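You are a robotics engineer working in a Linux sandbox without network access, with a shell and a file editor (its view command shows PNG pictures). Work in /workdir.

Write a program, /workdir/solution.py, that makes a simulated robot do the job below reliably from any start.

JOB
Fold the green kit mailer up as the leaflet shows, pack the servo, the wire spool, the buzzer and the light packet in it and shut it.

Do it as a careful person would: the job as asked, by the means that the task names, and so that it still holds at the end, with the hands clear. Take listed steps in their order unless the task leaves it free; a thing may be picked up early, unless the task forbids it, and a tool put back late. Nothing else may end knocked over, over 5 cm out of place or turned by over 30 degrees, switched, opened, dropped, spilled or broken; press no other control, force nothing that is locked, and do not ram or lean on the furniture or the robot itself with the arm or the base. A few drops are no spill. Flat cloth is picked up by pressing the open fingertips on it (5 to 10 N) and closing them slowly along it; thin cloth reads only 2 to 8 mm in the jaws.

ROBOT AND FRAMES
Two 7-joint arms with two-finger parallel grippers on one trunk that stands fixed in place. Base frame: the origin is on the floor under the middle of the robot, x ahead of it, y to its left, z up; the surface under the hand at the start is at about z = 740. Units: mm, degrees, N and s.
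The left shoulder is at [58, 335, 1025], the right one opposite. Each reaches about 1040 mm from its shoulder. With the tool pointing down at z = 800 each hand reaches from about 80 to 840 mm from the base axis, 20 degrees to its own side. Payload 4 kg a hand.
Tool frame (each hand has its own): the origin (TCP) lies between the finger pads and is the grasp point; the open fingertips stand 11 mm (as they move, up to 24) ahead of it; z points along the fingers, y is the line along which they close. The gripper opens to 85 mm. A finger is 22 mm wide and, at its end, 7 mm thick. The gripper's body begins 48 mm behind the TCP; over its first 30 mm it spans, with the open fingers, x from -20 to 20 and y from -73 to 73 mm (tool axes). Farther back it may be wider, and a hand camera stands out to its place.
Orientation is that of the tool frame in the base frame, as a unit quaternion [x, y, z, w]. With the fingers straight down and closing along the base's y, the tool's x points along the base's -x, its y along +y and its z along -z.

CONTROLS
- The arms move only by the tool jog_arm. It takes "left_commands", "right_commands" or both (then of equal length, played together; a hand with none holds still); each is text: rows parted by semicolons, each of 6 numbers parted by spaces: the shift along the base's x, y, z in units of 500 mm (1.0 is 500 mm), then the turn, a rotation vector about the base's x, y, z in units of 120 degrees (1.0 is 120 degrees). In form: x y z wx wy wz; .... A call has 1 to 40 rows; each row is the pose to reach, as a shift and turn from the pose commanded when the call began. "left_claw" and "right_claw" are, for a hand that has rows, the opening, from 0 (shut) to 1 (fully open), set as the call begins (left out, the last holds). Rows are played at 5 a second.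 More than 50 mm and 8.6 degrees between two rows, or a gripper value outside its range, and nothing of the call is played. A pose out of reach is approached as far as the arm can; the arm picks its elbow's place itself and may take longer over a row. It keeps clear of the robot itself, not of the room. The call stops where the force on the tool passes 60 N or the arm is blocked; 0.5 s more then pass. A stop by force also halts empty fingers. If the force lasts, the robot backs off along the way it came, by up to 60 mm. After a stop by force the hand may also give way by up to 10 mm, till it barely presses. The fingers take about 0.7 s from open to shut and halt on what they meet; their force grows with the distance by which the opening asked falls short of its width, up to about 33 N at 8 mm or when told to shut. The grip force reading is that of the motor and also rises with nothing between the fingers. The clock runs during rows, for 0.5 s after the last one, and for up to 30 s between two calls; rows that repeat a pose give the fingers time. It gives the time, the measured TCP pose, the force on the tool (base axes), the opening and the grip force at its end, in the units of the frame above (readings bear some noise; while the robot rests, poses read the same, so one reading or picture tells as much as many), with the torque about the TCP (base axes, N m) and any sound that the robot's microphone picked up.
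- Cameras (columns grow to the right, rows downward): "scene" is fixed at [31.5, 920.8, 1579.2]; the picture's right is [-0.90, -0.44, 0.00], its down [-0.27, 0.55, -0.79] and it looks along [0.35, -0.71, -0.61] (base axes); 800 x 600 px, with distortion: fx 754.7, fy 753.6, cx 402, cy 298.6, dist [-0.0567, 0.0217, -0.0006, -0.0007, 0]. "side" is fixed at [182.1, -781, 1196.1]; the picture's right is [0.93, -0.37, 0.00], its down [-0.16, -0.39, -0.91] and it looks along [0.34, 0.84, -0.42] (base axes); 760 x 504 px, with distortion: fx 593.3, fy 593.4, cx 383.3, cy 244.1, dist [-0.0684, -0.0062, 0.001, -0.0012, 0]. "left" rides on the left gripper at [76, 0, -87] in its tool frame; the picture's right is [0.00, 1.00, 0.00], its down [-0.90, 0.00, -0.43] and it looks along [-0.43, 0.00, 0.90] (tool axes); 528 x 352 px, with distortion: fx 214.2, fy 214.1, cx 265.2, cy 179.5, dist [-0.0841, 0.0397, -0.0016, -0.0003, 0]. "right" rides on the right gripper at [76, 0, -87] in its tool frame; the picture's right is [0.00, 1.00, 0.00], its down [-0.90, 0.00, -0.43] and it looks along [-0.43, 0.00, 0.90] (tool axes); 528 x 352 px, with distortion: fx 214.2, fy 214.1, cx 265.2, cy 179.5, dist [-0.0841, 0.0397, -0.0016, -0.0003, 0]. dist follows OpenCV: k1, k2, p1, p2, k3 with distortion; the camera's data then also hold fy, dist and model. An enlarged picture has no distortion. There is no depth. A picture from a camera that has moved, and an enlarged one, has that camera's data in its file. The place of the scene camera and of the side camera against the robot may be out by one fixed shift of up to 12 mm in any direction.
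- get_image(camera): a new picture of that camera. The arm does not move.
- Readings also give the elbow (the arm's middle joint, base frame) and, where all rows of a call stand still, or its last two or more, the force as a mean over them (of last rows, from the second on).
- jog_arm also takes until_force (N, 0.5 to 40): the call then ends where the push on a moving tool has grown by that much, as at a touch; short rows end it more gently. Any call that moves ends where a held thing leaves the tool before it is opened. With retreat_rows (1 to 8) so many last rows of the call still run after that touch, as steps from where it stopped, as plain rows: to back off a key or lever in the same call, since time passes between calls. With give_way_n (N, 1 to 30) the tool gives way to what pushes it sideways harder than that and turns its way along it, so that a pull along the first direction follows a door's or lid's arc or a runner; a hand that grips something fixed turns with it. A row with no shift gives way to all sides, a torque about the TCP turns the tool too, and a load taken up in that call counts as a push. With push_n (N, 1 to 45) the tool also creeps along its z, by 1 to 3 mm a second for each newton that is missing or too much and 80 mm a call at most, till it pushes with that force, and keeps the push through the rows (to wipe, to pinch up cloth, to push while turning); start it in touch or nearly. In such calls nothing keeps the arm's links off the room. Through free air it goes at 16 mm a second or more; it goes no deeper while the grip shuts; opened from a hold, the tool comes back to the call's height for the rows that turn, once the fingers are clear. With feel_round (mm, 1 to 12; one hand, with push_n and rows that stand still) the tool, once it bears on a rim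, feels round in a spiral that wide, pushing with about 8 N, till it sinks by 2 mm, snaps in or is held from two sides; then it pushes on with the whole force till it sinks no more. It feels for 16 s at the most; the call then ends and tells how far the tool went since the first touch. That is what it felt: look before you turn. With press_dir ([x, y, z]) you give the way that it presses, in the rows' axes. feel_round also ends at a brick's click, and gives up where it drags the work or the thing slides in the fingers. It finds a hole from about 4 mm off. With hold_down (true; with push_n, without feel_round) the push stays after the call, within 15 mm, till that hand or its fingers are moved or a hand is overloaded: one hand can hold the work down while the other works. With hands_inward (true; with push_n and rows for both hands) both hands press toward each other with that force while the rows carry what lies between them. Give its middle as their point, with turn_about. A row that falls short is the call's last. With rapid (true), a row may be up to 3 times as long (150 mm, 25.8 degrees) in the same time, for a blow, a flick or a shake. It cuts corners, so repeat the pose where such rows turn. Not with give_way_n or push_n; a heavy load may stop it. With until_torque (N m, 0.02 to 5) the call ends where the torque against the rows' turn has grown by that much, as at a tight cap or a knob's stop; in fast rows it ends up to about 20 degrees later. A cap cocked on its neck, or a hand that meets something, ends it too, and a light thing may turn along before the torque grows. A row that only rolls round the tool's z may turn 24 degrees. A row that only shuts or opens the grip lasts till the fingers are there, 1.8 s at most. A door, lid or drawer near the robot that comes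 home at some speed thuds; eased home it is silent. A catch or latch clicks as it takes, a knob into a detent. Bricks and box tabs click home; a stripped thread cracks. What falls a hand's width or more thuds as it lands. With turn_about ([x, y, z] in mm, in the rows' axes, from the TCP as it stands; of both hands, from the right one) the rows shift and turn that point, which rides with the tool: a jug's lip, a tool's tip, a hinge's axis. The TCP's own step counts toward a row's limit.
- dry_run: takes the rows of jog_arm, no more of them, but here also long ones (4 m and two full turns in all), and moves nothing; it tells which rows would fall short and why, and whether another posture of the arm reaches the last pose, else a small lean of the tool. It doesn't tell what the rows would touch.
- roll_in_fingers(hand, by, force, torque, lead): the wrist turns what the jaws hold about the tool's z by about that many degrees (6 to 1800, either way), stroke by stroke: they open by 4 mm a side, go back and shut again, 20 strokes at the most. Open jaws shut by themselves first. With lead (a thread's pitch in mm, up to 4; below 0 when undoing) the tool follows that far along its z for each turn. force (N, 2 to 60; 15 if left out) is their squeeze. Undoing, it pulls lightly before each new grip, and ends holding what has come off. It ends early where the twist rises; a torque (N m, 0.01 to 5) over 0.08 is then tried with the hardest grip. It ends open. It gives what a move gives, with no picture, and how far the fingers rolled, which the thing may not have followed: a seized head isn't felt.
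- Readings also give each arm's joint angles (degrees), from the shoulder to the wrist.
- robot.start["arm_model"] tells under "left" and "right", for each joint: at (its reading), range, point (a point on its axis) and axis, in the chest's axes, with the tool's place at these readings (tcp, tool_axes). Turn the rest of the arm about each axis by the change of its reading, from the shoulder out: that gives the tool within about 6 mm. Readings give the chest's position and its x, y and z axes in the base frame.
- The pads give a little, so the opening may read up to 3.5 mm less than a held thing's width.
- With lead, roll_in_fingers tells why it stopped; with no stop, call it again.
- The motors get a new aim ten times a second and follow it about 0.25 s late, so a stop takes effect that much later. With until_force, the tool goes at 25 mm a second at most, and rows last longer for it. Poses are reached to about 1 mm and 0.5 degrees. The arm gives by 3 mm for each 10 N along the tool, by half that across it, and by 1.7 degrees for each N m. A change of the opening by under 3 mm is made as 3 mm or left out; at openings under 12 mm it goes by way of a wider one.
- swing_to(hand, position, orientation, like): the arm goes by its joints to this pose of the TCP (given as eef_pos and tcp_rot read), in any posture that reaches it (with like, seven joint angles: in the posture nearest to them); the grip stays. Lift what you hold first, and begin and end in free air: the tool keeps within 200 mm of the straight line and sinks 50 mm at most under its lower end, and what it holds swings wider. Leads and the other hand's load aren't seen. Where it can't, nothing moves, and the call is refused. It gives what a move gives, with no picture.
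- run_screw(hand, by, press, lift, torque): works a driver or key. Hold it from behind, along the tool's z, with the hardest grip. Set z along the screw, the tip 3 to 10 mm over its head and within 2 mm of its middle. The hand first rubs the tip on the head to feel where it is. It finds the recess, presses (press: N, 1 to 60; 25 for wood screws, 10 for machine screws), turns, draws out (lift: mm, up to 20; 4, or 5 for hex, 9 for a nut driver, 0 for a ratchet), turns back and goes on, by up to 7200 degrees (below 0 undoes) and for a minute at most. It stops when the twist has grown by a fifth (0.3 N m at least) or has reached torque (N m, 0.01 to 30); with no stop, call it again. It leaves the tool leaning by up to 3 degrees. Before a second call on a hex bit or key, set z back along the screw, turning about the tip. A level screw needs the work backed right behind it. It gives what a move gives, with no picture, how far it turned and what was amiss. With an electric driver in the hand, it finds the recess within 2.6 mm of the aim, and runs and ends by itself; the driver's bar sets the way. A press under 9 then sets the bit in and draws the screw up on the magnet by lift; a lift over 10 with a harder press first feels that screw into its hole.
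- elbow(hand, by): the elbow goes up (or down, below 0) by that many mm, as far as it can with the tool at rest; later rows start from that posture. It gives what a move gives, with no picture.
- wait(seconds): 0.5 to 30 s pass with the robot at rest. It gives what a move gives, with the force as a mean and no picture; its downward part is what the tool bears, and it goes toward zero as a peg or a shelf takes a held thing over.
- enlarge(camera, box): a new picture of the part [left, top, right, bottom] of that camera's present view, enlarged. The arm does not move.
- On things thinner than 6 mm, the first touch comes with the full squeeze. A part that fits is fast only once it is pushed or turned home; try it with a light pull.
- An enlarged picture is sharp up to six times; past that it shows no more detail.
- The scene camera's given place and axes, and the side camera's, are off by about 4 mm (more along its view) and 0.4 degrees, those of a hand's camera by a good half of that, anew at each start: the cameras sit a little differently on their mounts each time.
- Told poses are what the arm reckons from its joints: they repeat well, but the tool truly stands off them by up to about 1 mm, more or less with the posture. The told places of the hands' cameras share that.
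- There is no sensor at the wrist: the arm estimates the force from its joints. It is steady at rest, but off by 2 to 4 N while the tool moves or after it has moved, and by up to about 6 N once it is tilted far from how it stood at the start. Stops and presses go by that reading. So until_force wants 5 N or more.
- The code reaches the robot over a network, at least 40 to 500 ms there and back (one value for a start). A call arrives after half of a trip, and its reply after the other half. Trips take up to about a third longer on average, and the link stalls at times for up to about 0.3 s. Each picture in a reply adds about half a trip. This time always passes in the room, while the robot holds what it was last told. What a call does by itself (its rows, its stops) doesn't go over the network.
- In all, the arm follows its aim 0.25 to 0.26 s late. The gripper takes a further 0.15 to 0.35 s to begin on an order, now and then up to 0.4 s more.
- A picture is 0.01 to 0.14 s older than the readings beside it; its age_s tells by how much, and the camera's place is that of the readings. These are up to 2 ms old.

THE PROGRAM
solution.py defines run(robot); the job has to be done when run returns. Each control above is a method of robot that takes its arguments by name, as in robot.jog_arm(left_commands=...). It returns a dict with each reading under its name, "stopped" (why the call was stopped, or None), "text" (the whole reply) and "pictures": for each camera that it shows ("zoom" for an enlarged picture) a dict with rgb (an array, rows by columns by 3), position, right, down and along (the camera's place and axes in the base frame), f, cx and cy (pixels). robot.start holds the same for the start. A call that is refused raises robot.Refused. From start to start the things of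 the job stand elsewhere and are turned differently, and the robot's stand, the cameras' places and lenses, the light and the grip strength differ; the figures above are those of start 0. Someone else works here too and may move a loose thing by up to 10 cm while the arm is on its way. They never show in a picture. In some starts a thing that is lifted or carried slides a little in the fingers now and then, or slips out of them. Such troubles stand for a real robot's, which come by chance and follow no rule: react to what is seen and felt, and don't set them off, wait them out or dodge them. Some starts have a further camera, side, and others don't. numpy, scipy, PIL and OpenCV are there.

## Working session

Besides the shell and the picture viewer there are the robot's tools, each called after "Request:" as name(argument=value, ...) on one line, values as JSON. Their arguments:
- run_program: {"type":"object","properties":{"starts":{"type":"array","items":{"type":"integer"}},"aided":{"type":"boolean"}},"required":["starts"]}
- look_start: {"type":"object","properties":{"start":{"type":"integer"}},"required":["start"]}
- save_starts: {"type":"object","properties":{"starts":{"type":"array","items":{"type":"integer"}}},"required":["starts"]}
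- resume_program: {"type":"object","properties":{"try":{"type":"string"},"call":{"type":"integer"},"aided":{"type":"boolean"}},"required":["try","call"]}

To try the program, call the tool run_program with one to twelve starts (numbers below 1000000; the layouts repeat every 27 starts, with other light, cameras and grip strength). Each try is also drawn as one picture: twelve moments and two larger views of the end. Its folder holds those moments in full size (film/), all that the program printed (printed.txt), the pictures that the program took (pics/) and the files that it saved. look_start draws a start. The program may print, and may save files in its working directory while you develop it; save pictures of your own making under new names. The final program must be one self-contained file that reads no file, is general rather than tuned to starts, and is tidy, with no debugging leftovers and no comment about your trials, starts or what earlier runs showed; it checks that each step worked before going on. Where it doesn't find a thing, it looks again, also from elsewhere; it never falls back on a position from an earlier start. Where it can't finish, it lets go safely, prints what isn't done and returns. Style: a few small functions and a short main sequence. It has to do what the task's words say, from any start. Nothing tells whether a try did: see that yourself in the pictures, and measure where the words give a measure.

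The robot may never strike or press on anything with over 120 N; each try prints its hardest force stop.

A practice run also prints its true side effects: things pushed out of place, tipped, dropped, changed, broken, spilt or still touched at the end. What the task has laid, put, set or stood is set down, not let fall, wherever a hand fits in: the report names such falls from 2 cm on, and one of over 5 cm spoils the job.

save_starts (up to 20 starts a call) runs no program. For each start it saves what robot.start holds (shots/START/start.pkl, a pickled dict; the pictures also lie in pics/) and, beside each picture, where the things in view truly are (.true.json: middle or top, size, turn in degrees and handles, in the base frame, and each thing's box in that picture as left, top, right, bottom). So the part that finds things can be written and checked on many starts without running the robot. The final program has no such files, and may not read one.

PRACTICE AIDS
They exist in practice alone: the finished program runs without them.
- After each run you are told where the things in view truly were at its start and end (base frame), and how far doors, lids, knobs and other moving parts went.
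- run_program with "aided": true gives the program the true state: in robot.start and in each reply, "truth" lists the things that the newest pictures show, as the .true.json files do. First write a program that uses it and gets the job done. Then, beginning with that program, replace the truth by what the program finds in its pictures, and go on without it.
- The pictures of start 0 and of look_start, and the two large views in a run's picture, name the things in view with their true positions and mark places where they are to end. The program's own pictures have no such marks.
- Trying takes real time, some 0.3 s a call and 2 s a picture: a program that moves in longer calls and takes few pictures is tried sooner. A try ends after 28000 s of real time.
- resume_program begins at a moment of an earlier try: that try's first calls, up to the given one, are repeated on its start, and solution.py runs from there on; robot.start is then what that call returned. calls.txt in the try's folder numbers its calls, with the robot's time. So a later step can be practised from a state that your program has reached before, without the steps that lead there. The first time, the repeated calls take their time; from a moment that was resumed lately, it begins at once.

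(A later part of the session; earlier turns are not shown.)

Request:
run_program(starts=[0], aided=true)

```text
start 0: the program crashed; ended at 6 s after 7 calls; force stops 0; side effects: none; picture: runs/003_start0/film.png
truly, at the start (base frame, mm): green kit mailer middle [407.0, 42.0, 741.0], turned -91.0 degrees; servo middle [498.0, 348.0, 749.0], turned 148.0 degrees; green kit mailer inside top [411.0, 42.0, 743.0], turned -91.0 degrees; wire spool middle [597.0, 232.0, 750.0], turned 51.0 degrees; buzzer middle [467.0, -369.0, 748.0], turned 72.0 degrees; light packet middle [706.0, -250.0, 749.0], turned -162.0 degrees; green kit mailer right back ear middle [492.0, -79.0, 741.0], turned to 0.0 degrees (shut 90.0, open 0.0); green kit mailer left back ear middle [496.0, 161.0, 741.0], turned to 0.0 degrees (shut 90.0, open 0.0); green kit mailer left inner wall middle [411.0, 242.0, 741.0], turned to 0.0 degrees (shut 90.0, open 0.0); green kit mailer right inner wall middle [404.0, -157.0, 741.0], turned to 0.0 degrees (shut 90.0, open 0.0); green kit mailer left lid wing middle [584.0, 150.0, 741.0], turned to 0.0 degrees (shut 90.0, open 0.0); green kit mailer right wall top middle [404.0, -122.0, 741.0], turned to 0.0 degrees (shut 90.0, open 0.0); green kit mailer right lid wing middle [580.0, -71.0, 741.0], turned to 0.0 degrees (shut 90.0, open 0.0); green kit mailer left wall top middle [410.0, 207.0, 741.0], turned to 0.0 degrees (shut 90.0, open 0.0); green kit mailer right outer wall middle [405.0, -88.0, 741.0], turned to -0.0 degrees (shut 90.0, open 0.0); green kit mailer left outer wall middle [410.0, 172.0, 741.0], turned to -0.0 degrees (shut 90.0, open 0.0)
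truly, at the end (base frame, mm): green kit mailer middle [407.0, 42.0, 741.0], turned -91.0 degrees; servo middle [498.0, 348.0, 749.0], turned 148.0 degrees; green kit mailer inside top [411.0, 42.0, 743.0], turned -91.0 degrees; wire spool middle [597.0, 232.0, 750.0], turned 51.0 degrees; buzzer middle [467.0, -369.0, 748.0], turned 72.0 degrees; light packet middle [706.0, -250.0, 749.0], turned -162.0 degrees; green kit mailer right back ear middle [492.0, -79.0, 741.0], turned to 0.0 degrees (shut 90.0, open 0.0); green kit mailer right inner wall middle [404.0, -157.0, 741.0], turned to 0.0 degrees (shut 90.0, open 0.0); green kit mailer right wall top middle [404.0, -122.0, 741.0], turned to 0.0 degrees (shut 90.0, open 0.0); green kit mailer right lid wing middle [580.0, -71.0, 741.0], turned to 0.0 degrees (shut 90.0, open 0.0); green kit mailer right outer wall middle [405.0, -88.0, 741.0], turned to -0.0 degrees (shut 90.0, open 0.0); blue lead middle [440.0, 620.0, 742.0]; blue plug middle [585.0, 600.0, 746.0], turned 85.0 degrees; green kit mailer left inner wall middle [411.0, 242.0, 741.0], turned to 0.0 degrees (shut 90.0, open 0.0); blue plug middle [573.0, 640.0, 746.0], turned -87.0 degrees; green kit mailer right front ear middle [319.0, -76.0, 741.0], turned to -0.0 degrees (shut 90.0, open 0.0)
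truly, parts that move: green kit mailer right back ear turns from 90 (shut) to 0 (open) degrees: 0 at the start, 0 to 0 on the way, 0 at the end; green kit mailer left back ear turns from 90 (shut) to 0 (open) degrees: 0 at the start, 0 to 0 on the way, 0 at the end; green kit mailer left inner wall turns from 90 (shut) to 0 (open) degrees: 0 at the start, 0 to 0 on the way, 0 at the end; green kit mailer right inner wall turns from 90 (shut) to 0 (open) degrees: 0 at the start, 0 to 0 on the way, 0 at the end; green kit mailer left lid wing turns from 90 (shut) to 0 (open) degrees: 0 at the start, 0 to 0 on the way, 0 at the end; green kit mailer right wall top turns from 90 (shut) to 0 (open) degrees: 0 at the start, 0 to 0 on the way, 0 at the end; green kit mailer right lid wing turns from 90 (shut) to 0 (open) degrees: 0 at the start, 0 to 0 on the way, 0 at the end; green kit mailer left wall top turns from 90 (shut) to 0 (open) degrees: 0 at the start, 0 to 0 on the way, 0 at the end
2.00 times; it has an f, cx and cy of its own
time_s: 5.8
left_eef_pos: [450.0, 450.2, 999.9]
left_tcp_rot: [-0.001, 1.0, -0.001, -0.001]
left_force: [0.1, -0.9, 1.7]
left_torque: [0.27, -0.01, 0.14]
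left_finger_gap: 85.0
left_grip_force: 0.0
left_joint angles: [-64.3, 49.4, -94.0, 94.4, 49.1, 90.2, 148.3]
left_elbow: [184.9, 619.1, 1304.0]
right_eef_pos: [511.4, -183.7, 1001.3]
right_tcp_rot: [0.0, 1.0, 0.0, 0.0]
right_force: [-0.3, 0.0, 0.1]
right_torque: [-0.01, -0.05, 0.01]
right_finger_gap: 85.0
right_grip_force: 0.1
right_joint angles: [-10.3, 31.9, -46.9, 82.1, 23.5, 76.0, 142.1]
right_elbow: [274.0, -376.0, 1384.0]
chest position: [0.1, 0.0, 1024.7]
chest axes: [[1.0, 0.0001, 0.0], [-0.0001, 1.0, 0.0], [0.0, 0.0, 1.0]]
[[-0.90258528  0.         -0.4305111 ]
 [ 0.          1.          0.        ]
 [ 0.4305111   0.         -0.90258528]]
Traceback (most recent call last):
  File "solution.py", line 15, in run
    r=robot.swing_to(hand='right',position=[540,40,950],orientation=list(R.as_quat())); print(r['text'])
Refused: it found no way there; nothing moved
```

```bash
cd /workdir; ls -R runs | head -60; cat runs/003_start0/calls.txt; head -20 runs/003_start0/printed.txt; ls
```

```text
runs:
003_start0

runs/003_start0:
blank.pkl
blank.png
calls.txt
film
film.png
leaf.pkl
leaf.png
leaf_a.pkl
leaf_a.png
leaf_b.pkl
leaf_b.png
leaf_c.pkl
leaf_c.png
pics
printed.txt
solution.py

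runs/003_start0/film:
00_0s.png
01_0s.png
02_0s.png
03_6s.png
04_6s.png
05_6s.png
06_6s.png
07_6s.png
08_6s.png
09_6s.png
10_6s.png
11_6s.png

runs/003_start0/pics:
000_left.json
000_left.png
000_right.json
000_right.png
000_scene.json
000_scene.png
000_side.json
000_side.png
001_zoom.json
001_zoom.png
002_zoom.json
002_zoom.png
003_zoom.json
003_zoom.png
004_zoom.json
004_zoom.png
005_zoom.json
005_zoom.png
1 0.2 s enlarge
2 0.8 s enlarge
3 1.4 s enlarge
4 1.9 s enlarge
5 2.5 s enlarge
6 5.8 s swing_to
2.00 times; it has an f, cx and cy of its own
time_s: 5.8
left_eef_pos: [450.0, 450.2, 999.9]
left_tcp_rot: [-0.001, 1.0, -0.001, -0.001]
left_force: [0.1, -0.9, 1.7]
left_torque: [0.27, -0.01, 0.14]
left_finger_gap: 85.0
left_grip_force: 0.0
left_joint angles: [-64.3, 49.4, -94.0, 94.4, 49.1, 90.2, 148.3]
left_elbow: [184.9, 619.1, 1304.0]
right_eef_pos: [511.4, -183.7, 1001.3]
right_tcp_rot: [0.0, 1.0, 0.0, 0.0]
right_force: [-0.3, 0.0, 0.1]
right_torque: [-0.01, -0.05, 0.01]
right_finger_gap: 85.0
right_grip_force: 0.1
right_joint angles: [-10.3, 31.9, -46.9, 82.1, 23.5, 76.0, 142.1]
right_elbow: [274.0, -376.0, 1384.0]
chest position: [0.1, 0.0, 1024.7]
chest axes: [[1.0, 0.0001, 0.0], [-0.0001, 1.0, 0.0], [0.0, 0.0, 1.0]]
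pics
runs
shots
solution.py
start0
t_truth.py
```

View /workdir/runs/003_start0/leaf.png

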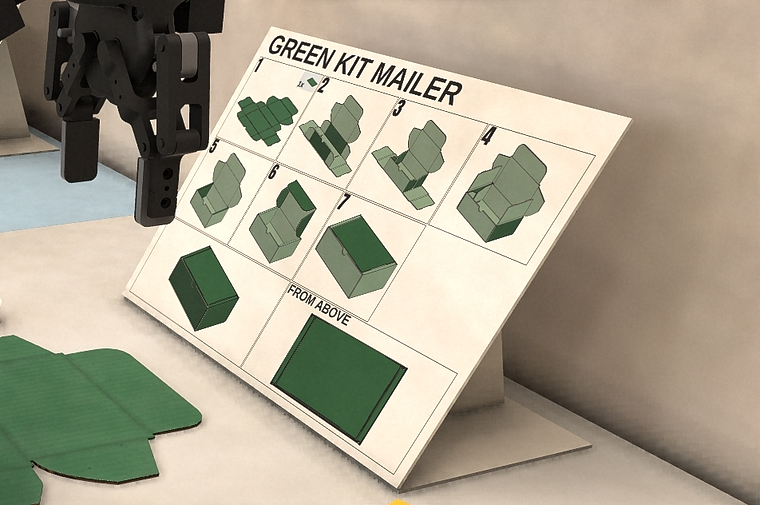

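View /workdir/runs/003_start0/leaf_a.png

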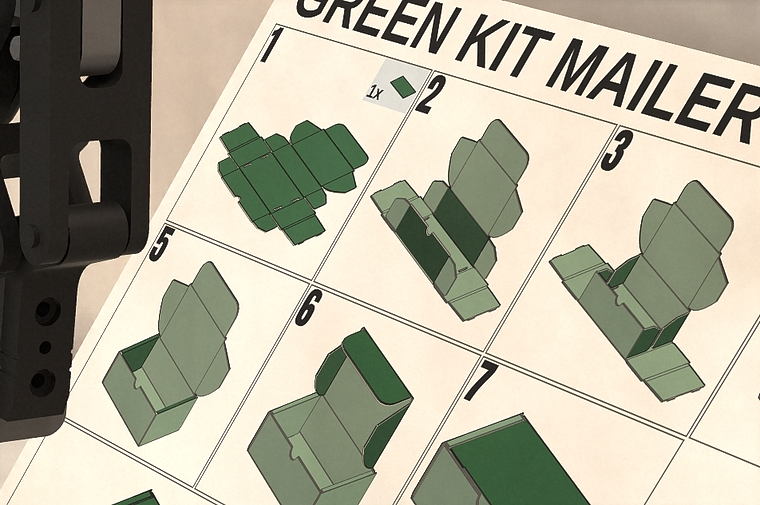

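View /workdir/runs/003_start0/blank.png

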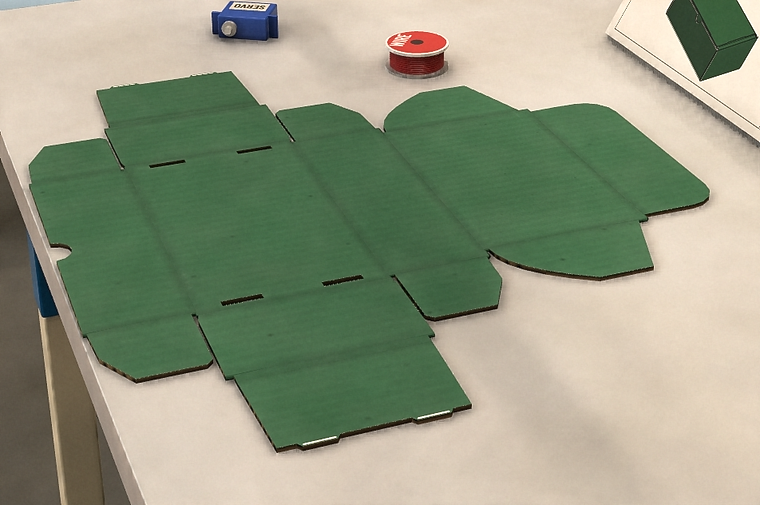

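```bash
cd /workdir; cat > lib0.py <<'E'
import numpy as np, cv2, pickle, json
from scipy.spatial.transform import Rotation as Rot, Slerp
DOWN=Rot.from_quat([0,1,0,0])
class B:
    def __init__(s,robot):
        s.r=robot; s.last=robot.start
        s.cmd={h:(np.array(robot.start[h+'_eef_pos'],float),Rot.from_quat(robot.start[h+'_tcp_rot'])) for h in ('left','right')}
    def go(s,h,p,R,claw=None,step=40,**kw):
        p0,R0=np.array(s.last[h+'_eef_pos']),Rot.from_quat(s.last[h+'_tcp_rot'])
        d=np.array(p)-p0; w=np.degrees((R*R0.inv()).as_rotvec())
        n=max(1,int(np.ceil(max(np.linalg.norm(d)/step,np.linalg.norm(w)/7))))
        rows=';'.join(' '.join('%.5f'%v for v in np.r_[d*k/n/500,w*k/n/120]) for k in range(1,n+1))
        a={h+'_commands':rows}
        if claw is not None: a[h+'_claw']=claw
        s.last=s.r.jog_arm(**a,**kw); print(h,s.last[h+'_eef_pos'],s.last['stopped'],s.last[h+'_force'],list(s.last['pictures']))
        return s.last
def sv(n,p):
    cv2.imwrite(n+'.png',p['rgb'][:,:,::-1]); pickle.dump(p,open(n+'.pkl','wb'))
E
cat lib0.py > solution.py; cat >> solution.py <<'E'
def run(robot):
    b=B(robot)
    b.go('left',[450,450,1000],DOWN)
    R=Rot.from_euler('y',25.5,degrees=True)*DOWN
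    r=b.go('right',[540,40,1000],R); print(r['text']); 
    r=robot.get_image(camera='right'); print(r.keys()); sv('top',r['pictures']['right'])
    r=robot.enlarge(camera='right',box=[120,20,408,300]); sv('topz',r['pictures']['zoom']); print(r['text'])
    print(json.dumps(r.get('truth')))
    r=b.go('right',[480,40,900],R)
    for i,box in enumerate([[64,40,264,173],[264,40,464,173],[64,150,264,283],[264,150,464,283]]):
        r=robot.enlarge(camera='right',box=box); sv('q%d'%i,r['pictures']['zoom'])
    r=robot.get_image(camera='right'); sv('top2',r['pictures']['right'])
    R=Rot.from_euler('y',-25,degrees=True)*DOWN
    b.go('right',[620,40,1000],R)
    r=robot.get_image(camera='right'); sv('lf',r['pictures']['right'])
    r=robot.enlarge(camera='right',box=[150,80,380,240]); sv('lfz',r['pictures']['zoom'])
    r=b.go('right',[450,-200,850],DOWN,claw=0.0)
    r=robot.wait(seconds=1); print(r['text'])
    r=robot.get_image(camera='side'); sv('side2',r['pictures']['side'])
    r=robot.enlarge(camera='side',box=[250,50,550,350]); sv('side2z',r['pictures']['zoom'])
E
```

```text
(no output)
```

Request:
run_program(starts=[0], aided=true)

```text
start 0: the program ran to its end; ended at 21 s after 17 calls; force stops 0; side effects: none; picture: runs/004_start0/film.png
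truly, at the start (base frame, mm): green kit mailer middle [407.0, 42.0, 741.0], turned -91.0 degrees; servo middle [498.0, 348.0, 749.0], turned 148.0 degrees; green kit mailer inside top [411.0, 42.0, 743.0], turned -91.0 degrees; wire spool middle [597.0, 232.0, 750.0], turned 51.0 degrees; buzzer middle [467.0, -369.0, 748.0], turned 72.0 degrees; light packet middle [706.0, -250.0, 749.0], turned -162.0 degrees; green kit mailer right back ear middle [492.0, -79.0, 741.0], turned to 0.0 degrees (shut 90.0, open 0.0); green kit mailer left back ear middle [496.0, 161.0, 741.0], turned to 0.0 degrees (shut 90.0, open 0.0); green kit mailer left inner wall middle [411.0, 242.0, 741.0], turned to 0.0 degrees (shut 90.0, open 0.0); green kit mailer right inner wall middle [404.0, -157.0, 741.0], turned to 0.0 degrees (shut 90.0, open 0.0); green kit mailer left lid wing middle [584.0, 150.0, 741.0], turned to 0.0 degrees (shut 90.0, open 0.0); green kit mailer right wall top middle [404.0, -122.0, 741.0], turned to 0.0 degrees (shut 90.0, open 0.0); green kit mailer right lid wing middle [580.0, -71.0, 741.0], turned to 0.0 degrees (shut 90.0, open 0.0); green kit mailer left wall top middle [410.0, 207.0, 741.0], turned to 0.0 degrees (shut 90.0, open 0.0); green kit mailer right outer wall middle [405.0, -88.0, 741.0], turned to -0.0 degrees (shut 90.0, open 0.0); green kit mailer left outer wall middle [410.0, 172.0, 741.0], turned to -0.0 degrees (shut 90.0, open 0.0)
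truly, at the end (base frame, mm): green kit mailer middle [407.0, 42.0, 741.0], turned -91.0 degrees; servo middle [498.0, 348.0, 749.0], turned 148.0 degrees; green kit mailer inside top [411.0, 42.0, 743.0], turned -91.0 degrees; wire spool middle [597.0, 232.0, 750.0], turned 51.0 degrees; buzzer middle [467.0, -369.0, 748.0], turned 72.0 degrees; light packet middle [706.0, -250.0, 749.0], turned -162.0 degrees; green kit mailer right inner wall middle [404.0, -157.0, 741.0], turned to 0.0 degrees (shut 90.0, open 0.0); green kit mailer right wall top middle [404.0, -122.0, 741.0], turned to 0.0 degrees (shut 90.0, open 0.0); green kit mailer right outer wall middle [405.0, -88.0, 741.0], turned to -0.0 degrees (shut 90.0, open 0.0); green kit mailer right back ear middle [492.0, -79.0, 741.0], turned to 0.0 degrees (shut 90.0, open 0.0); green kit mailer right front ear middle [319.0, -76.0, 741.0], turned to -0.0 degrees (shut 90.0, open 0.0); green kit mailer right lid wing middle [580.0, -71.0, 741.0], turned to 0.0 degrees (shut 90.0, open 0.0); green kit mailer back wall middle [495.0, 41.0, 741.0], turned to -0.0 degrees (shut 90.0, open 0.0); green kit mailer lid middle [582.0, 39.0, 741.0], turned to -0.0 degrees (shut 90.0, open 0.0); green kit mailer front wall middle [320.0, 44.0, 741.0], turned to 0.0 degrees (shut 90.0, open 0.0); blue lead middle [440.0, 620.0, 742.0]
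truly, parts that move: green kit mailer right back ear turns from 90 (shut) to 0 (open) degrees: 0 at the start, 0 to 0 on the way, 0 at the end; green kit mailer left back ear turns from 90 (shut) to 0 (open) degrees: 0 at the start, 0 to 0 on the way, 0 at the end; green kit mailer left inner wall turns from 90 (shut) to 0 (open) degrees: 0 at the start, 0 to 0 on the way, 0 at the end; green kit mailer right inner wall turns from 90 (shut) to 0 (open) degrees: 0 at the start, 0 to 0 on the way, 0 at the end; green kit mailer left lid wing turns from 90 (shut) to 0 (open) degrees: 0 at the start, 0 to 0 on the way, 0 at the end; green kit mailer right wall top turns from 90 (shut) to 0 (open) degrees: 0 at the start, 0 to 0 on the way, 0 at the end; green kit mailer right lid wing turns from 90 (shut) to 0 (open) degrees: 0 at the start, 0 to 0 on the way, 0 at the end; green kit mailer left wall top turns from 90 (shut) to 0 (open) degrees: 0 at the start, 0 to 0 on the way, 0 at the end
ns", "axis": [-1.0, 0.02, 0.0], "pivot": [579.0, -47.0, 741.0], "now": 0.0, "shut_open": [90.0, 0.0]}, {"name": "green kit mailer right back ear", "centre": [492.0, -79.0, 741.0], "handles": [[488.0, -98.0, 741.0]], "moves": "turns", "axis": [-1.0, 0.02, 0.0], "pivot": [494.0, -54.0, 741.0], "now": 0.0, "shut_open": [90.0, 0.0]}, {"name": "green kit mailer tuck flap", "centre": [664.0, 38.0, 741.0], "handles": [[685.0, 38.0, 741.0]], "moves": "turns", "axis": [-0.02, -1.0, 0.0], "pivot": [636.0, 39.0, 741.0], "now": -0.0, "shut_open": [90.0, 0.0]}, {"name": "green kit mailer left lid wing", "centre": [584.0, 150.0, 741.0], "handles": [[596.0, 172.0, 741.0]], "moves": "turns", "axis": [1.0, -0.02, 0.0], "pivot": [582.0, 127.0, 741.0], "now": 0.0, "shut_open": [90.0, 0.0]}, {"name": "green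 kit mailer left back ear", "centre": [496.0, 161.0, 741.0], "handles": [[492.0, 180.0, 741.0]], "moves": "turns", "axis": [1.0, -0.02, 0.0], "pivot": [498.0, 136.0, 741.0], "now": 0.0, "shut_open": [90.0, 0.0]}, {"name": "green kit mailer right outer wall", "centre": [405.0, -88.0, 741.0], "moves": "turns", "axis": [-1.0, 0.02, 0.0], "pivot": [406.0, -56.0, 741.0], "now": -0.0, "shut_open": [90.0, 0.0]}, {"name": "blue lead", "centre": [440.0, 620.0, 742.0], "corners": [[338.0, 635.0, 742.0], [339.0, 606.0, 742.0], [561.0, 600.0, 746.0], [549.0, 640.0, 746.0]], "top_z": 746.0}, {"name": "green kit mailer right wall top", "centre": [404.0, -122.0, 741.0], "moves": "turns", "axis": [-1.0, 0.02, 0.0], "pivot": [405.0, -119.0, 741.0], "now": 0.0, "shut_open": [90.0, 0.0]}]
right [479.4, 39.7, 900.4] None [0.8, 0.1, -1.1] []
right [621.1, 39.5, 999.4] None [-1.7, -0.7, -0.3] []
right [449.2, -199.3, 850.3] None [0.2, 0.4, -0.6] []
time_s: 19.6
left_eef_pos: [450.8, 449.5, 1000.0]
left_tcp_rot: [0.0, 1.0, 0.0, 0.001]
left_force: [-0.6, -0.2, 1.4]
left_mean force: [-0.6, -0.1, 1.28]
left_torque: [0.14, -0.02, 0.09]
left_finger_gap: 85.0
left_grip_force: 0.1
left_joint angles: [-59.1, 28.7, -63.3, 94.6, 26.6, 73.3, 170.8]
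left_elbow: [153.1, 502.9, 1396.9]
right_eef_pos: [449.3, -199.2, 850.4]
right_tcp_rot: [-0.001, 1.0, -0.002, -0.001]
right_force: [0.1, 0.5, -0.4]
right_mean force: [0.08, 0.44, -0.36]
right_torque: [-0.07, 0.15, -0.06]
right_finger_gap: 0.0
right_grip_force: 18.9
right_joint angles: [1.4, 31.2, -24.2, 108.8, 18.0, 43.8, 144.4]
right_elbow: [276.0, -331.1, 1386.0]
chest position: [0.1, 0.0, 1024.7]
chest axes: [[1.0, 0.0, 0.0], [0.0, 1.0, 0.0], [0.0, 0.0, 1.0]]
```

```bash
cd /workdir; grep -h '^\[{' runs/004_start0/printed.txt | python3 -c "
import json,sys
for t in json.loads(sys.stdin.readline()): print(t)
"; grep -i -A2 'zoom\|enlarg\|times' runs/004_start0/printed.txt | cut -c1-300| head -30; cat runs/004_start0/calls.txt
```

```text
{'name': 'green kit mailer', 'centre': [407.0, 42.0, 741.0], 'size': [196.0, 113.0, 3.0], 'yaw': -91.0, 'tilt': 0, 'foot_top_z': [740.0, 743.0]}
{'name': 'servo', 'centre': [498.0, 348.0, 749.0], 'size': [54.0, 43.0, 19.0], 'yaw': 148.0, 'tilt': 0, 'foot_top_z': [740.0, 759.0]}
{'name': 'green kit mailer inside', 'top': [411.0, 42.0, 743.0], 'size': [152.0, 86.0], 'yaw': -91.0}
{'name': 'wire spool', 'centre': [597.0, 232.0, 750.0], 'size': [48.0, 48.0, 20.0], 'yaw': 51.0, 'tilt': 0, 'foot_top_z': [740.0, 760.0]}
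{'name': 'buzzer', 'centre': [467.0, -369.0, 748.0], 'size': [42.0, 42.0, 17.0], 'yaw': 72.0, 'tilt': 0, 'foot_top_z': [740.0, 757.0]}
{'name': 'light packet', 'centre': [706.0, -250.0, 749.0], 'size': [70.0, 45.0, 18.0], 'yaw': -162.0, 'tilt': 0, 'foot_top_z': [740.0, 758.0]}
{'name': 'green kit mailer back wall', 'centre': [495.0, 41.0, 741.0], 'moves': 'turns', 'axis': [-0.02, -1.0, 0.0], 'pivot': [464.0, 42.0, 741.0], 'now': -0.0, 'shut_open': [90.0, 0.0]}
{'name': 'green kit mailer lid', 'centre': [582.0, 39.0, 741.0], 'moves': 'turns', 'axis': [-0.02, -1.0, 0.0], 'pivot': [527.0, 40.0, 741.0], 'now': -0.0, 'shut_open': [90.0, 0.0]}
{'name': 'green kit mailer right lid wing', 'centre': [580.0, -71.0, 741.0], 'handles': [[591.0, -94.0, 741.0]], 'moves': 'turns', 'axis': [-1.0, 0.02, 0.0], 'pivot': [579.0, -47.0, 741.0], 'now': 0.0, 'shut_open': [90.0, 0.0]}
{'name': 'green kit mailer right back ear', 'centre': [492.0, -79.0, 741.0], 'handles': [[488.0, -98.0, 741.0]], 'moves': 'turns', 'axis': [-1.0, 0.02, 0.0], 'pivot': [494.0, -54.0, 741.0], 'now': 0.0, 'shut_open': [90.0, 0.0]}
{'name': 'green kit mailer tuck flap', 'centre': [664.0, 38.0, 741.0], 'handles': [[685.0, 38.0, 741.0]], 'moves': 'turns', 'axis': [-0.02, -1.0, 0.0], 'pivot': [636.0, 39.0, 741.0], 'now': -0.0, 'shut_open': [90.0, 0.0]}
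{'name': 'green kit mailer left lid wing', 'centre': [584.0, 150.0, 741.0], 'handles': [[596.0, 172.0, 741.0]], 'moves': 'turns', 'axis': [1.0, -0.02, 0.0], 'pivot': [582.0, 127.0, 741.0], 'now': 0.0, 'shut_open': [90.0, 0.0]}
{'name': 'green kit mailer left back ear', 'centre': [496.0, 161.0, 741.0], 'handles': [[492.0, 180.0, 741.0]], 'moves': 'turns', 'axis': [1.0, -0.02, 0.0], 'pivot': [498.0, 136.0, 741.0], 'now': 0.0, 'shut_open': [90.0, 0.0]}
{'name': 'green kit mailer right outer wall', 'centre': [405.0, -88.0, 741.0], 'moves': 'turns', 'axis': [-1.0, 0.02, 0.0], 'pivot': [406.0, -56.0, 741.0], 'now': -0.0, 'shut_open': [90.0, 0.0]}
{'name': 'blue lead', 'centre': [440.0, 620.0, 742.0], 'corners': [[338.0, 635.0, 742.0], [339.0, 606.0, 742.0], [561.0, 600.0, 746.0], [549.0, 640.0, 746.0]], 'top_z': 746.0}
{'name': 'green kit mailer right wall top', 'centre': [404.0, -122.0, 741.0], 'moves': 'turns', 'axis': [-1.0, 0.02, 0.0], 'pivot': [405.0, -119.0, 741.0], 'now': 0.0, 'shut_open': [90.0, 0.0]}
1.21 times; it has an f, cx and cy of its own
[{"name": "green kit mailer", "centre": [407.0, 42.0, 741.0], "size": [196.0, 113.0, 3.0], "yaw": -91.0, "tilt": 0, "foot_top_z": [740.0, 743.0]}, {"name": "servo", "centre": [498.0, 348.0, 749.0], "size": [54.0, 43.0, 19.0], "yaw": 148.0, "tilt": 0, "foot_top_z": [740.0, 759.0]}, {"name": "green ki
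right [479.4, 39.7, 900.4] None [0.8, 0.1, -1.1] []
1 2.5 s jog_arm
2 6.0 s jog_arm
3 6.3 s get_image
4 6.8 s enlarge
5 8.5 s jog_arm
6 8.9 s enlarge
7 9.5 s enlarge
8 10.1 s enlarge
9 10.7 s enlarge
10 11.2 s get_image
11 13.8 s jog_arm
12 14.2 s get_image
13 14.7 s enlarge
14 17.7 s jog_arm
15 19.6 s wait
16 19.9 s get_image
17 20.5 s enlarge
```

View /workdir/runs/004_start0/topz.png

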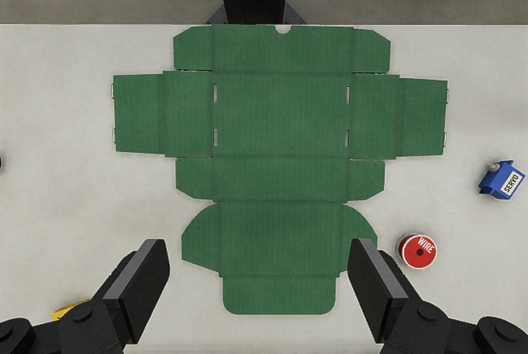

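View /workdir/runs/004_start0/lfz.png

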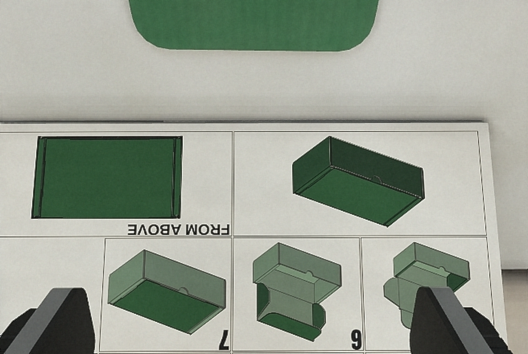

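View /workdir/runs/004_start0/side2z.png

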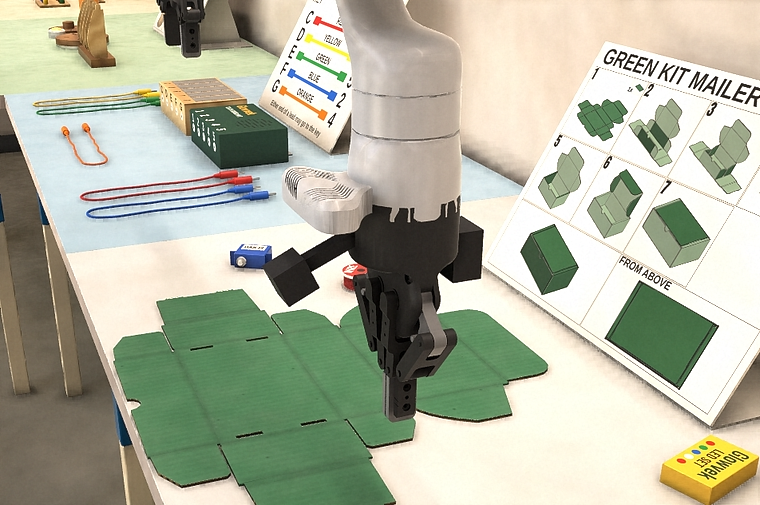

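```bash
cd /workdir; cat > ortho.py <<'E'
import numpy as np, cv2, pickle
def project(p,P):
    d=P-np.array(p['position']); z=d@np.array(p['along']); x=d@np.array(p['right'])/z; y=d@np.array(p['down'])/z
    if p.get('dist') is not None:
        k1,k2,p1,p2,k3=p['dist']; r2=x*x+y*y; g=1+k1*r2+k2*r2**2+k3*r2**3
        x,y=x*g+2*p1*x*y+p2*(r2+2*x*x), y*g+p1*(r2+2*y*y)+2*p2*x*y
    u=p['f']*x+p['cx']; v=p.get('fy',p['f'])*y+p['cy']
    u=np.where(z>1,u,-1e4)
    return np.stack([u,v],-1)
def ortho(p,c,yaw,xr,yr,z,s):
    # image: rows = -x (far at top), cols = -y (left at left)
    xs=np.arange(xr[1],xr[0],-1/s); ys=np.arange(yr[1],yr[0],-1/s)
    X,Y=np.meshgrid(xs,ys,indexing='ij'); a=np.radians(yaw)
    P=np.stack([c[0]+X*np.cos(a)-Y*np.sin(a),c[1]+X*np.sin(a)+Y*np.cos(a),X*0+z],-1)
    uv=project(p,P).astype(np.float32)
    return cv2.remap(p['rgb'],uv[...,0],uv[...,1],cv2.INTER_CUBIC)
def grid(im,xr,yr,s,step=20):
    im=im.copy()
    for x in range(int(np.ceil(xr[0]/step))*step,xr[1],step):
        r=int(round((xr[1]-x)*s)); im[r:r+1,::6]=(255,0,255); cv2.putText(im,str(x),(2,r-2),0,0.35,(255,0,0),1)
    for y in range(int(np.ceil(yr[0]/step))*step,yr[1],step):
        c=int(round((yr[1]-y)*s)); im[::6,c:c+1]=(255,0,255); cv2.putText(im,str(y),(c+1,10),0,0.35,(255,0,0),1)
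    return im
E
python3 -c "
from ortho import *
p=pickle.load(open('runs/004_start0/topz.pkl','rb'))
xr=(-140,320);yr=(-260,260)
im=ortho(p,(407,42),-1,xr,yr,743,2.2)
cv2.imwrite('pics/o.png',grid(im,xr,yr,2.2)[:,:,::-1])
ims=[]
for s in range(12):
    d=pickle.load(open(f'shots/{s}/start.pkl','rb'))
    ims.append(cv2.resize(d['pictures']['side']['rgb'],(456,302),interpolation=cv2.INTER_AREA))
cv2.imwrite('pics/m.png',np.vstack([np.hstack(ims[i*3:i*3+3]) for i in range(4)])[:,:,::-1])
"
```

```text
(no output)
```

View /workdir/pics/o.png

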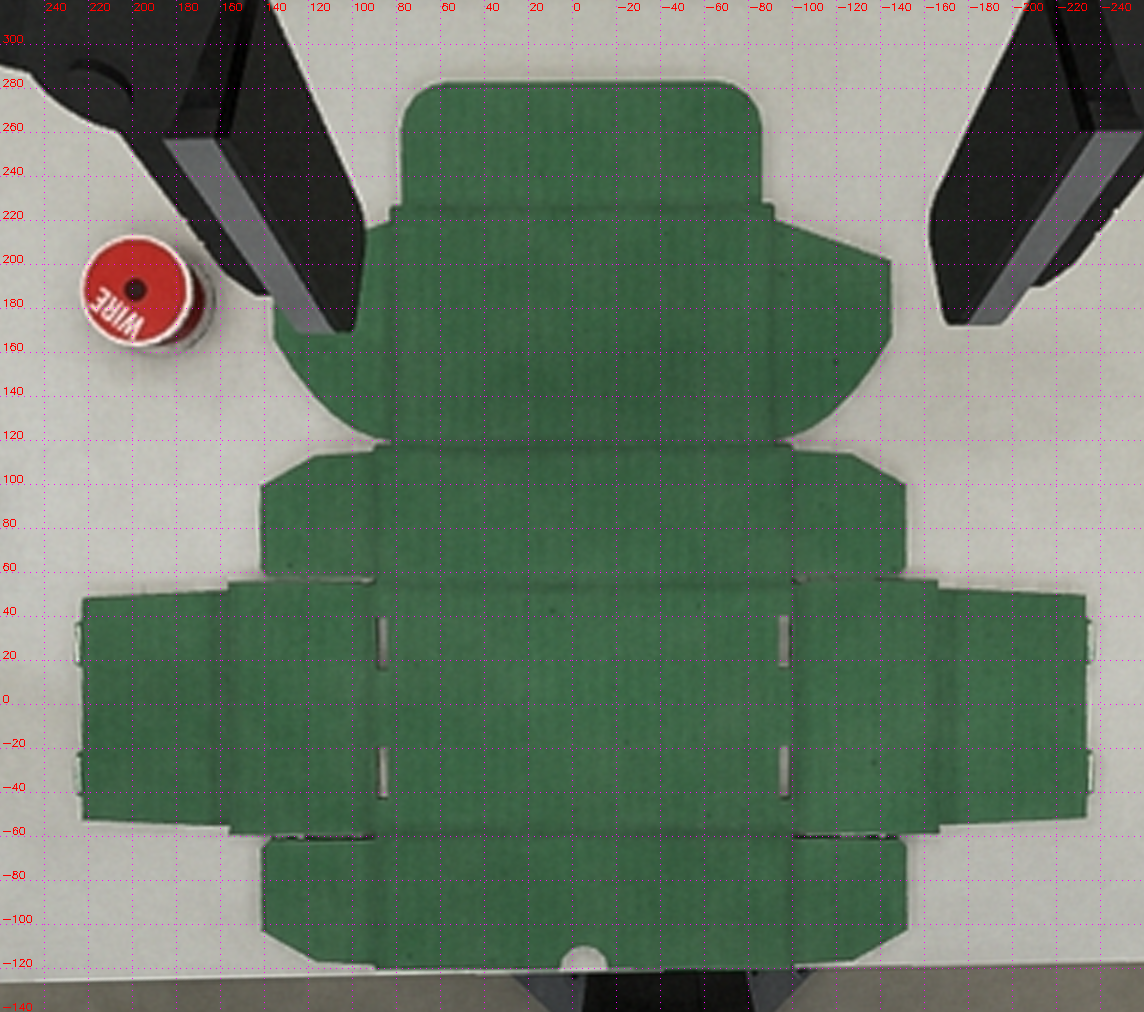

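View /workdir/pics/m.png

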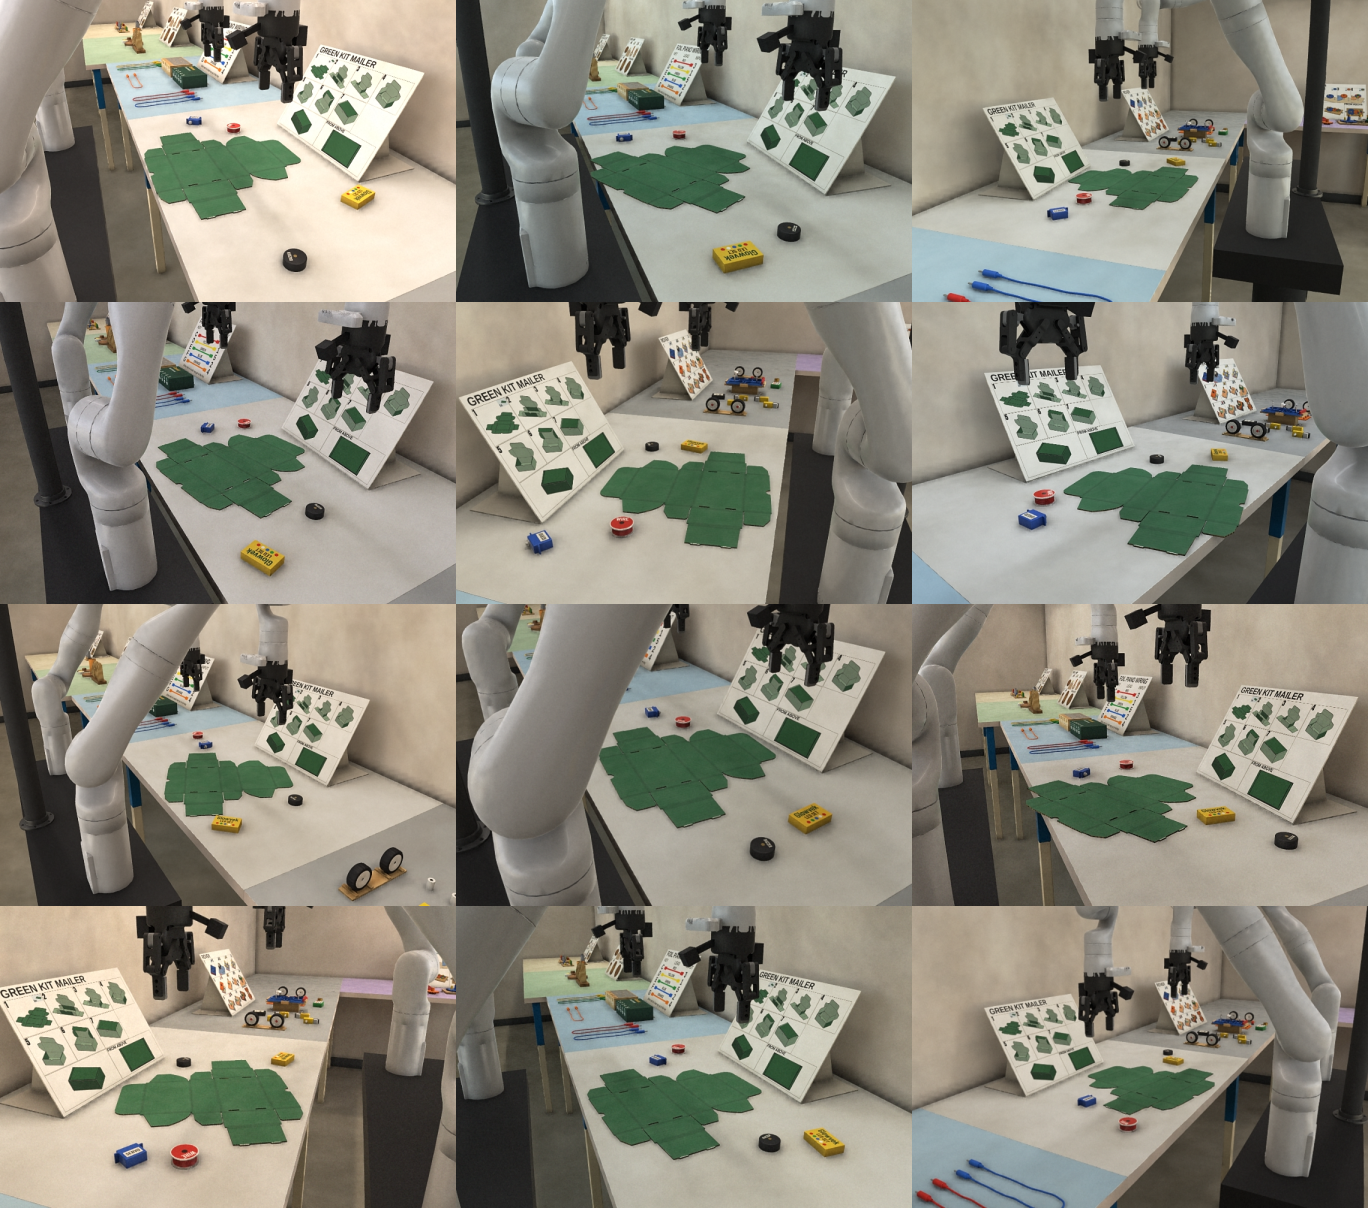

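```bash
cd /workdir; cat > lib1.py <<'E'
import numpy as np, cv2, pickle, json
from scipy.spatial.transform import Rotation as Rot
DOWN=Rot.from_quat([0,1,0,0])
HANDS=('left','right')
def rx(a): return Rot.from_euler('x',a,degrees=True)
def ry(a): return Rot.from_euler('y',a,degrees=True)
def rz(a): return Rot.from_euler('z',a,degrees=True)
def sv(n,p):
    cv2.imwrite(n+'.png',p['rgb'][:,:,::-1]); pickle.dump(p,open(n+'.pkl','wb'))
def project(p,P):
    d=np.asarray(P,float)-np.array(p['position']); z=d@np.array(p['along']); x=d@np.array(p['right'])/z; y=d@np.array(p['down'])/z
    if p.get('dist') is not None:
        k1,k2,p1,p2,k3=p['dist']; r2=x*x+y*y; g=1+k1*r2+k2*r2**2+k3*r2**3
        x,y=x*g+2*p1*x*y+p2*(r2+2*x*x), y*g+p1*(r2+2*y*y)+2*p2*x*y
    return np.stack([p['f']*x+p['cx'],p.get('fy',p['f'])*y+p['cy']],-1)
class B:
    """poses are of the closed fingertip (24 mm ahead of the TCP), in the box frame"""
    def __init__(s,robot,c=None,yaw=0):
        s.r=robot; s.last=robot.start; s.cmd={}
        for h in HANDS: s.sync(h)
        s.frame(c,yaw); s.cams=dict(robot.start.get('pictures',{})); s.n=0
    def frame(s,c,yaw): s.c=np.array([c[0],c[1],740.]); s.F=rz(yaw)
    def sync(s,h): s.cmd[h]=(np.array(s.last[h+'_eef_pos'],float),Rot.from_quat(s.last[h+'_tcp_rot']))
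    def tip(s,h,cmd=False):
        p,R=s.cmd[h] if cmd else (np.array(s.last[h+'_eef_pos'],float),Rot.from_quat(s.last[h+'_tcp_rot']))
        return s.F.inv().apply(p+R.apply([0,0,24])-s.c)
    def rot(s,h): return s.F.inv()*s.cmd[h][1]*DOWN.inv()
    def force(s,h): return s.F.inv().apply(s.last.get(h+'_mean force',s.last[h+'_force']))
    def plan(s,h,way,step,turn=7):
        p,R=s.tip(h,True),s.rot(h); out=[]
        for w in way:
            q,Q=w if isinstance(w,tuple) and len(w)==2 else (w,R)
            q=np.array(q,float); dw=(Q*R.inv()).as_rotvec()
            n=max(1,int(np.ceil(max(np.linalg.norm(q-p)/step,np.degrees(np.linalg.norm(dw))/turn)-1e-6)))
            for k in range(1,n+1): out.append((p+(q-p)*k/n,Rot.from_rotvec(dw*k/n)*R))
            p,R=q,Q
        res=[]
        for q,Q in out:
            W=s.F*Q*DOWN; res.append((s.F.apply(q)+s.c-W.apply([0,0,24]),W))
        return res
    def go(s,left=None,right=None,step=35,lc=None,rc=None,quiet=False,**kw):
        P={h:s.plan(h,w,step) for h,w in (('left',left),('right',right)) if w is not None}
        n=max(len(v) for v in P.values())
        for v in P.values(): v+= [v[-1]]*(n-len(v))
        for i in range(0,n,20 if n>40 else 40):
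            j=i+(20 if n>40 else 40); a={}
            for h,v in P.items():
                p0,R0=s.cmd[h]
                a[h+'_commands']=';'.join(' '.join('%.5f'%x for x in np.r_[(p-p0)/500,np.degrees((R*R0.inv()).as_rotvec())/120]) for p,R in v[i:j])
                c=lc if h=='left' else rc
                if c is not None: a[h+'_claw']=c
            s.last=s.r.jog_arm(**a,**kw)
            for h,v in P.items():
                s.cmd[h]=v[i:j][-1]
                if s.last['stopped'] or kw.get('push_n') or np.linalg.norm(s.cmd[h][0]-s.last[h+'_eef_pos'])>8: s.sync(h)
            if s.last['stopped']: break
        if not quiet: s.show(P)
        return s.last
    def show(s,hs=HANDS):
        extra=[l for l in s.last['text'].split('\n') if not l.startswith(('left_','right_','chest','time_s'))]
        print('%.1f'%s.last['time_s'],*['%s %s F%s j%s'%(h[0],np.round(s.tip(h),1),np.round(s.force(h),1),np.round(s.last[h+'_joint angles']).astype(int)) for h in hs],*extra)
    def wait(s,t=0.5): s.last=s.r.wait(seconds=t); s.show()
    def snap(s,name=None,cam='side',at=(40,0,40),half=230):
        p=s.cams.get(cam)
        if cam in HANDS or p is None:
            r=s.r.get_image(camera=cam); pic=r['pictures'][cam]
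            s.cams[cam]=pic
        if cam not in HANDS:
            p=s.cams[cam]; P=s.F.apply(at)+s.c; u,v=project(p,P); w=half*p['f']/np.linalg.norm(P-p['position']); H,W=p['rgb'].shape[:2]
            r=s.r.enlarge(camera=cam,box=[int(max(0,u-w)),int(max(0,v-w*H/W)),int(min(W,u+w)),int(min(H,v+w*H/W))]); pic=r['pictures']['zoom']
        s.n+=1; sv('s%02d_%s'%(s.n,name or ''),pic); s.truth(r,name)
    def truth(s,r=None,name=''):
        T=(r or s.last).get('truth') or []
        o=[]
        for t in T:
            n=t['name']
            if n=='green kit mailer': o.insert(0,'box %s yaw %s tilt %s'%(t['centre'],t['yaw']+90,t['tilt']))
            elif n.startswith('green') and abs(t.get('now',0))>0.5: o.append('%s %.0f'%(''.join(w[0] for w in n.split()[3:]).upper(),t['now']))
        print('   T',name,'; '.join(o))
E
cat lib1.py > solution.py; cat >> solution.py <<'E'
def run(robot):
    b=B(robot,(407,42),-1)
    I=Rot.identity()
    b.go(left=[((0,50,150),I),((0,50,12),I)],right=[((0,-255,150),I),((0,-255,12),I)],lc=0,rc=0)
    b.wait()
    b.go(left=[(0,50,-5)],step=3,until_force=6); b.wait()
    b.go(left=[b.tip('left',True)]*3,push_n=15,hold_down=True); b.wait()
    b.go(right=[(0,-255,-5)],step=3,until_force=6); b.wait()
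    z=b.tip('right')[2]
    b.go(right=[(0,-255,z+1.0)]); b.wait()
    b.snap('pre')
    for v in range(-240,-231,1):
        b.go(right=[(0,v,z+1.0)]*2)
        if b.force('right')[1]<-5: break
    b.snap('touch')
    v0=b.tip('right',True)[1]
    for dz in (3,6,10,15,20,30):
        b.go(right=[(0,v0+130-np.sqrt(130**2-dz**2),z+1.0+dz)]*2); b.truth()
    b.snap('lift')
E
```

```text
(no output)
```

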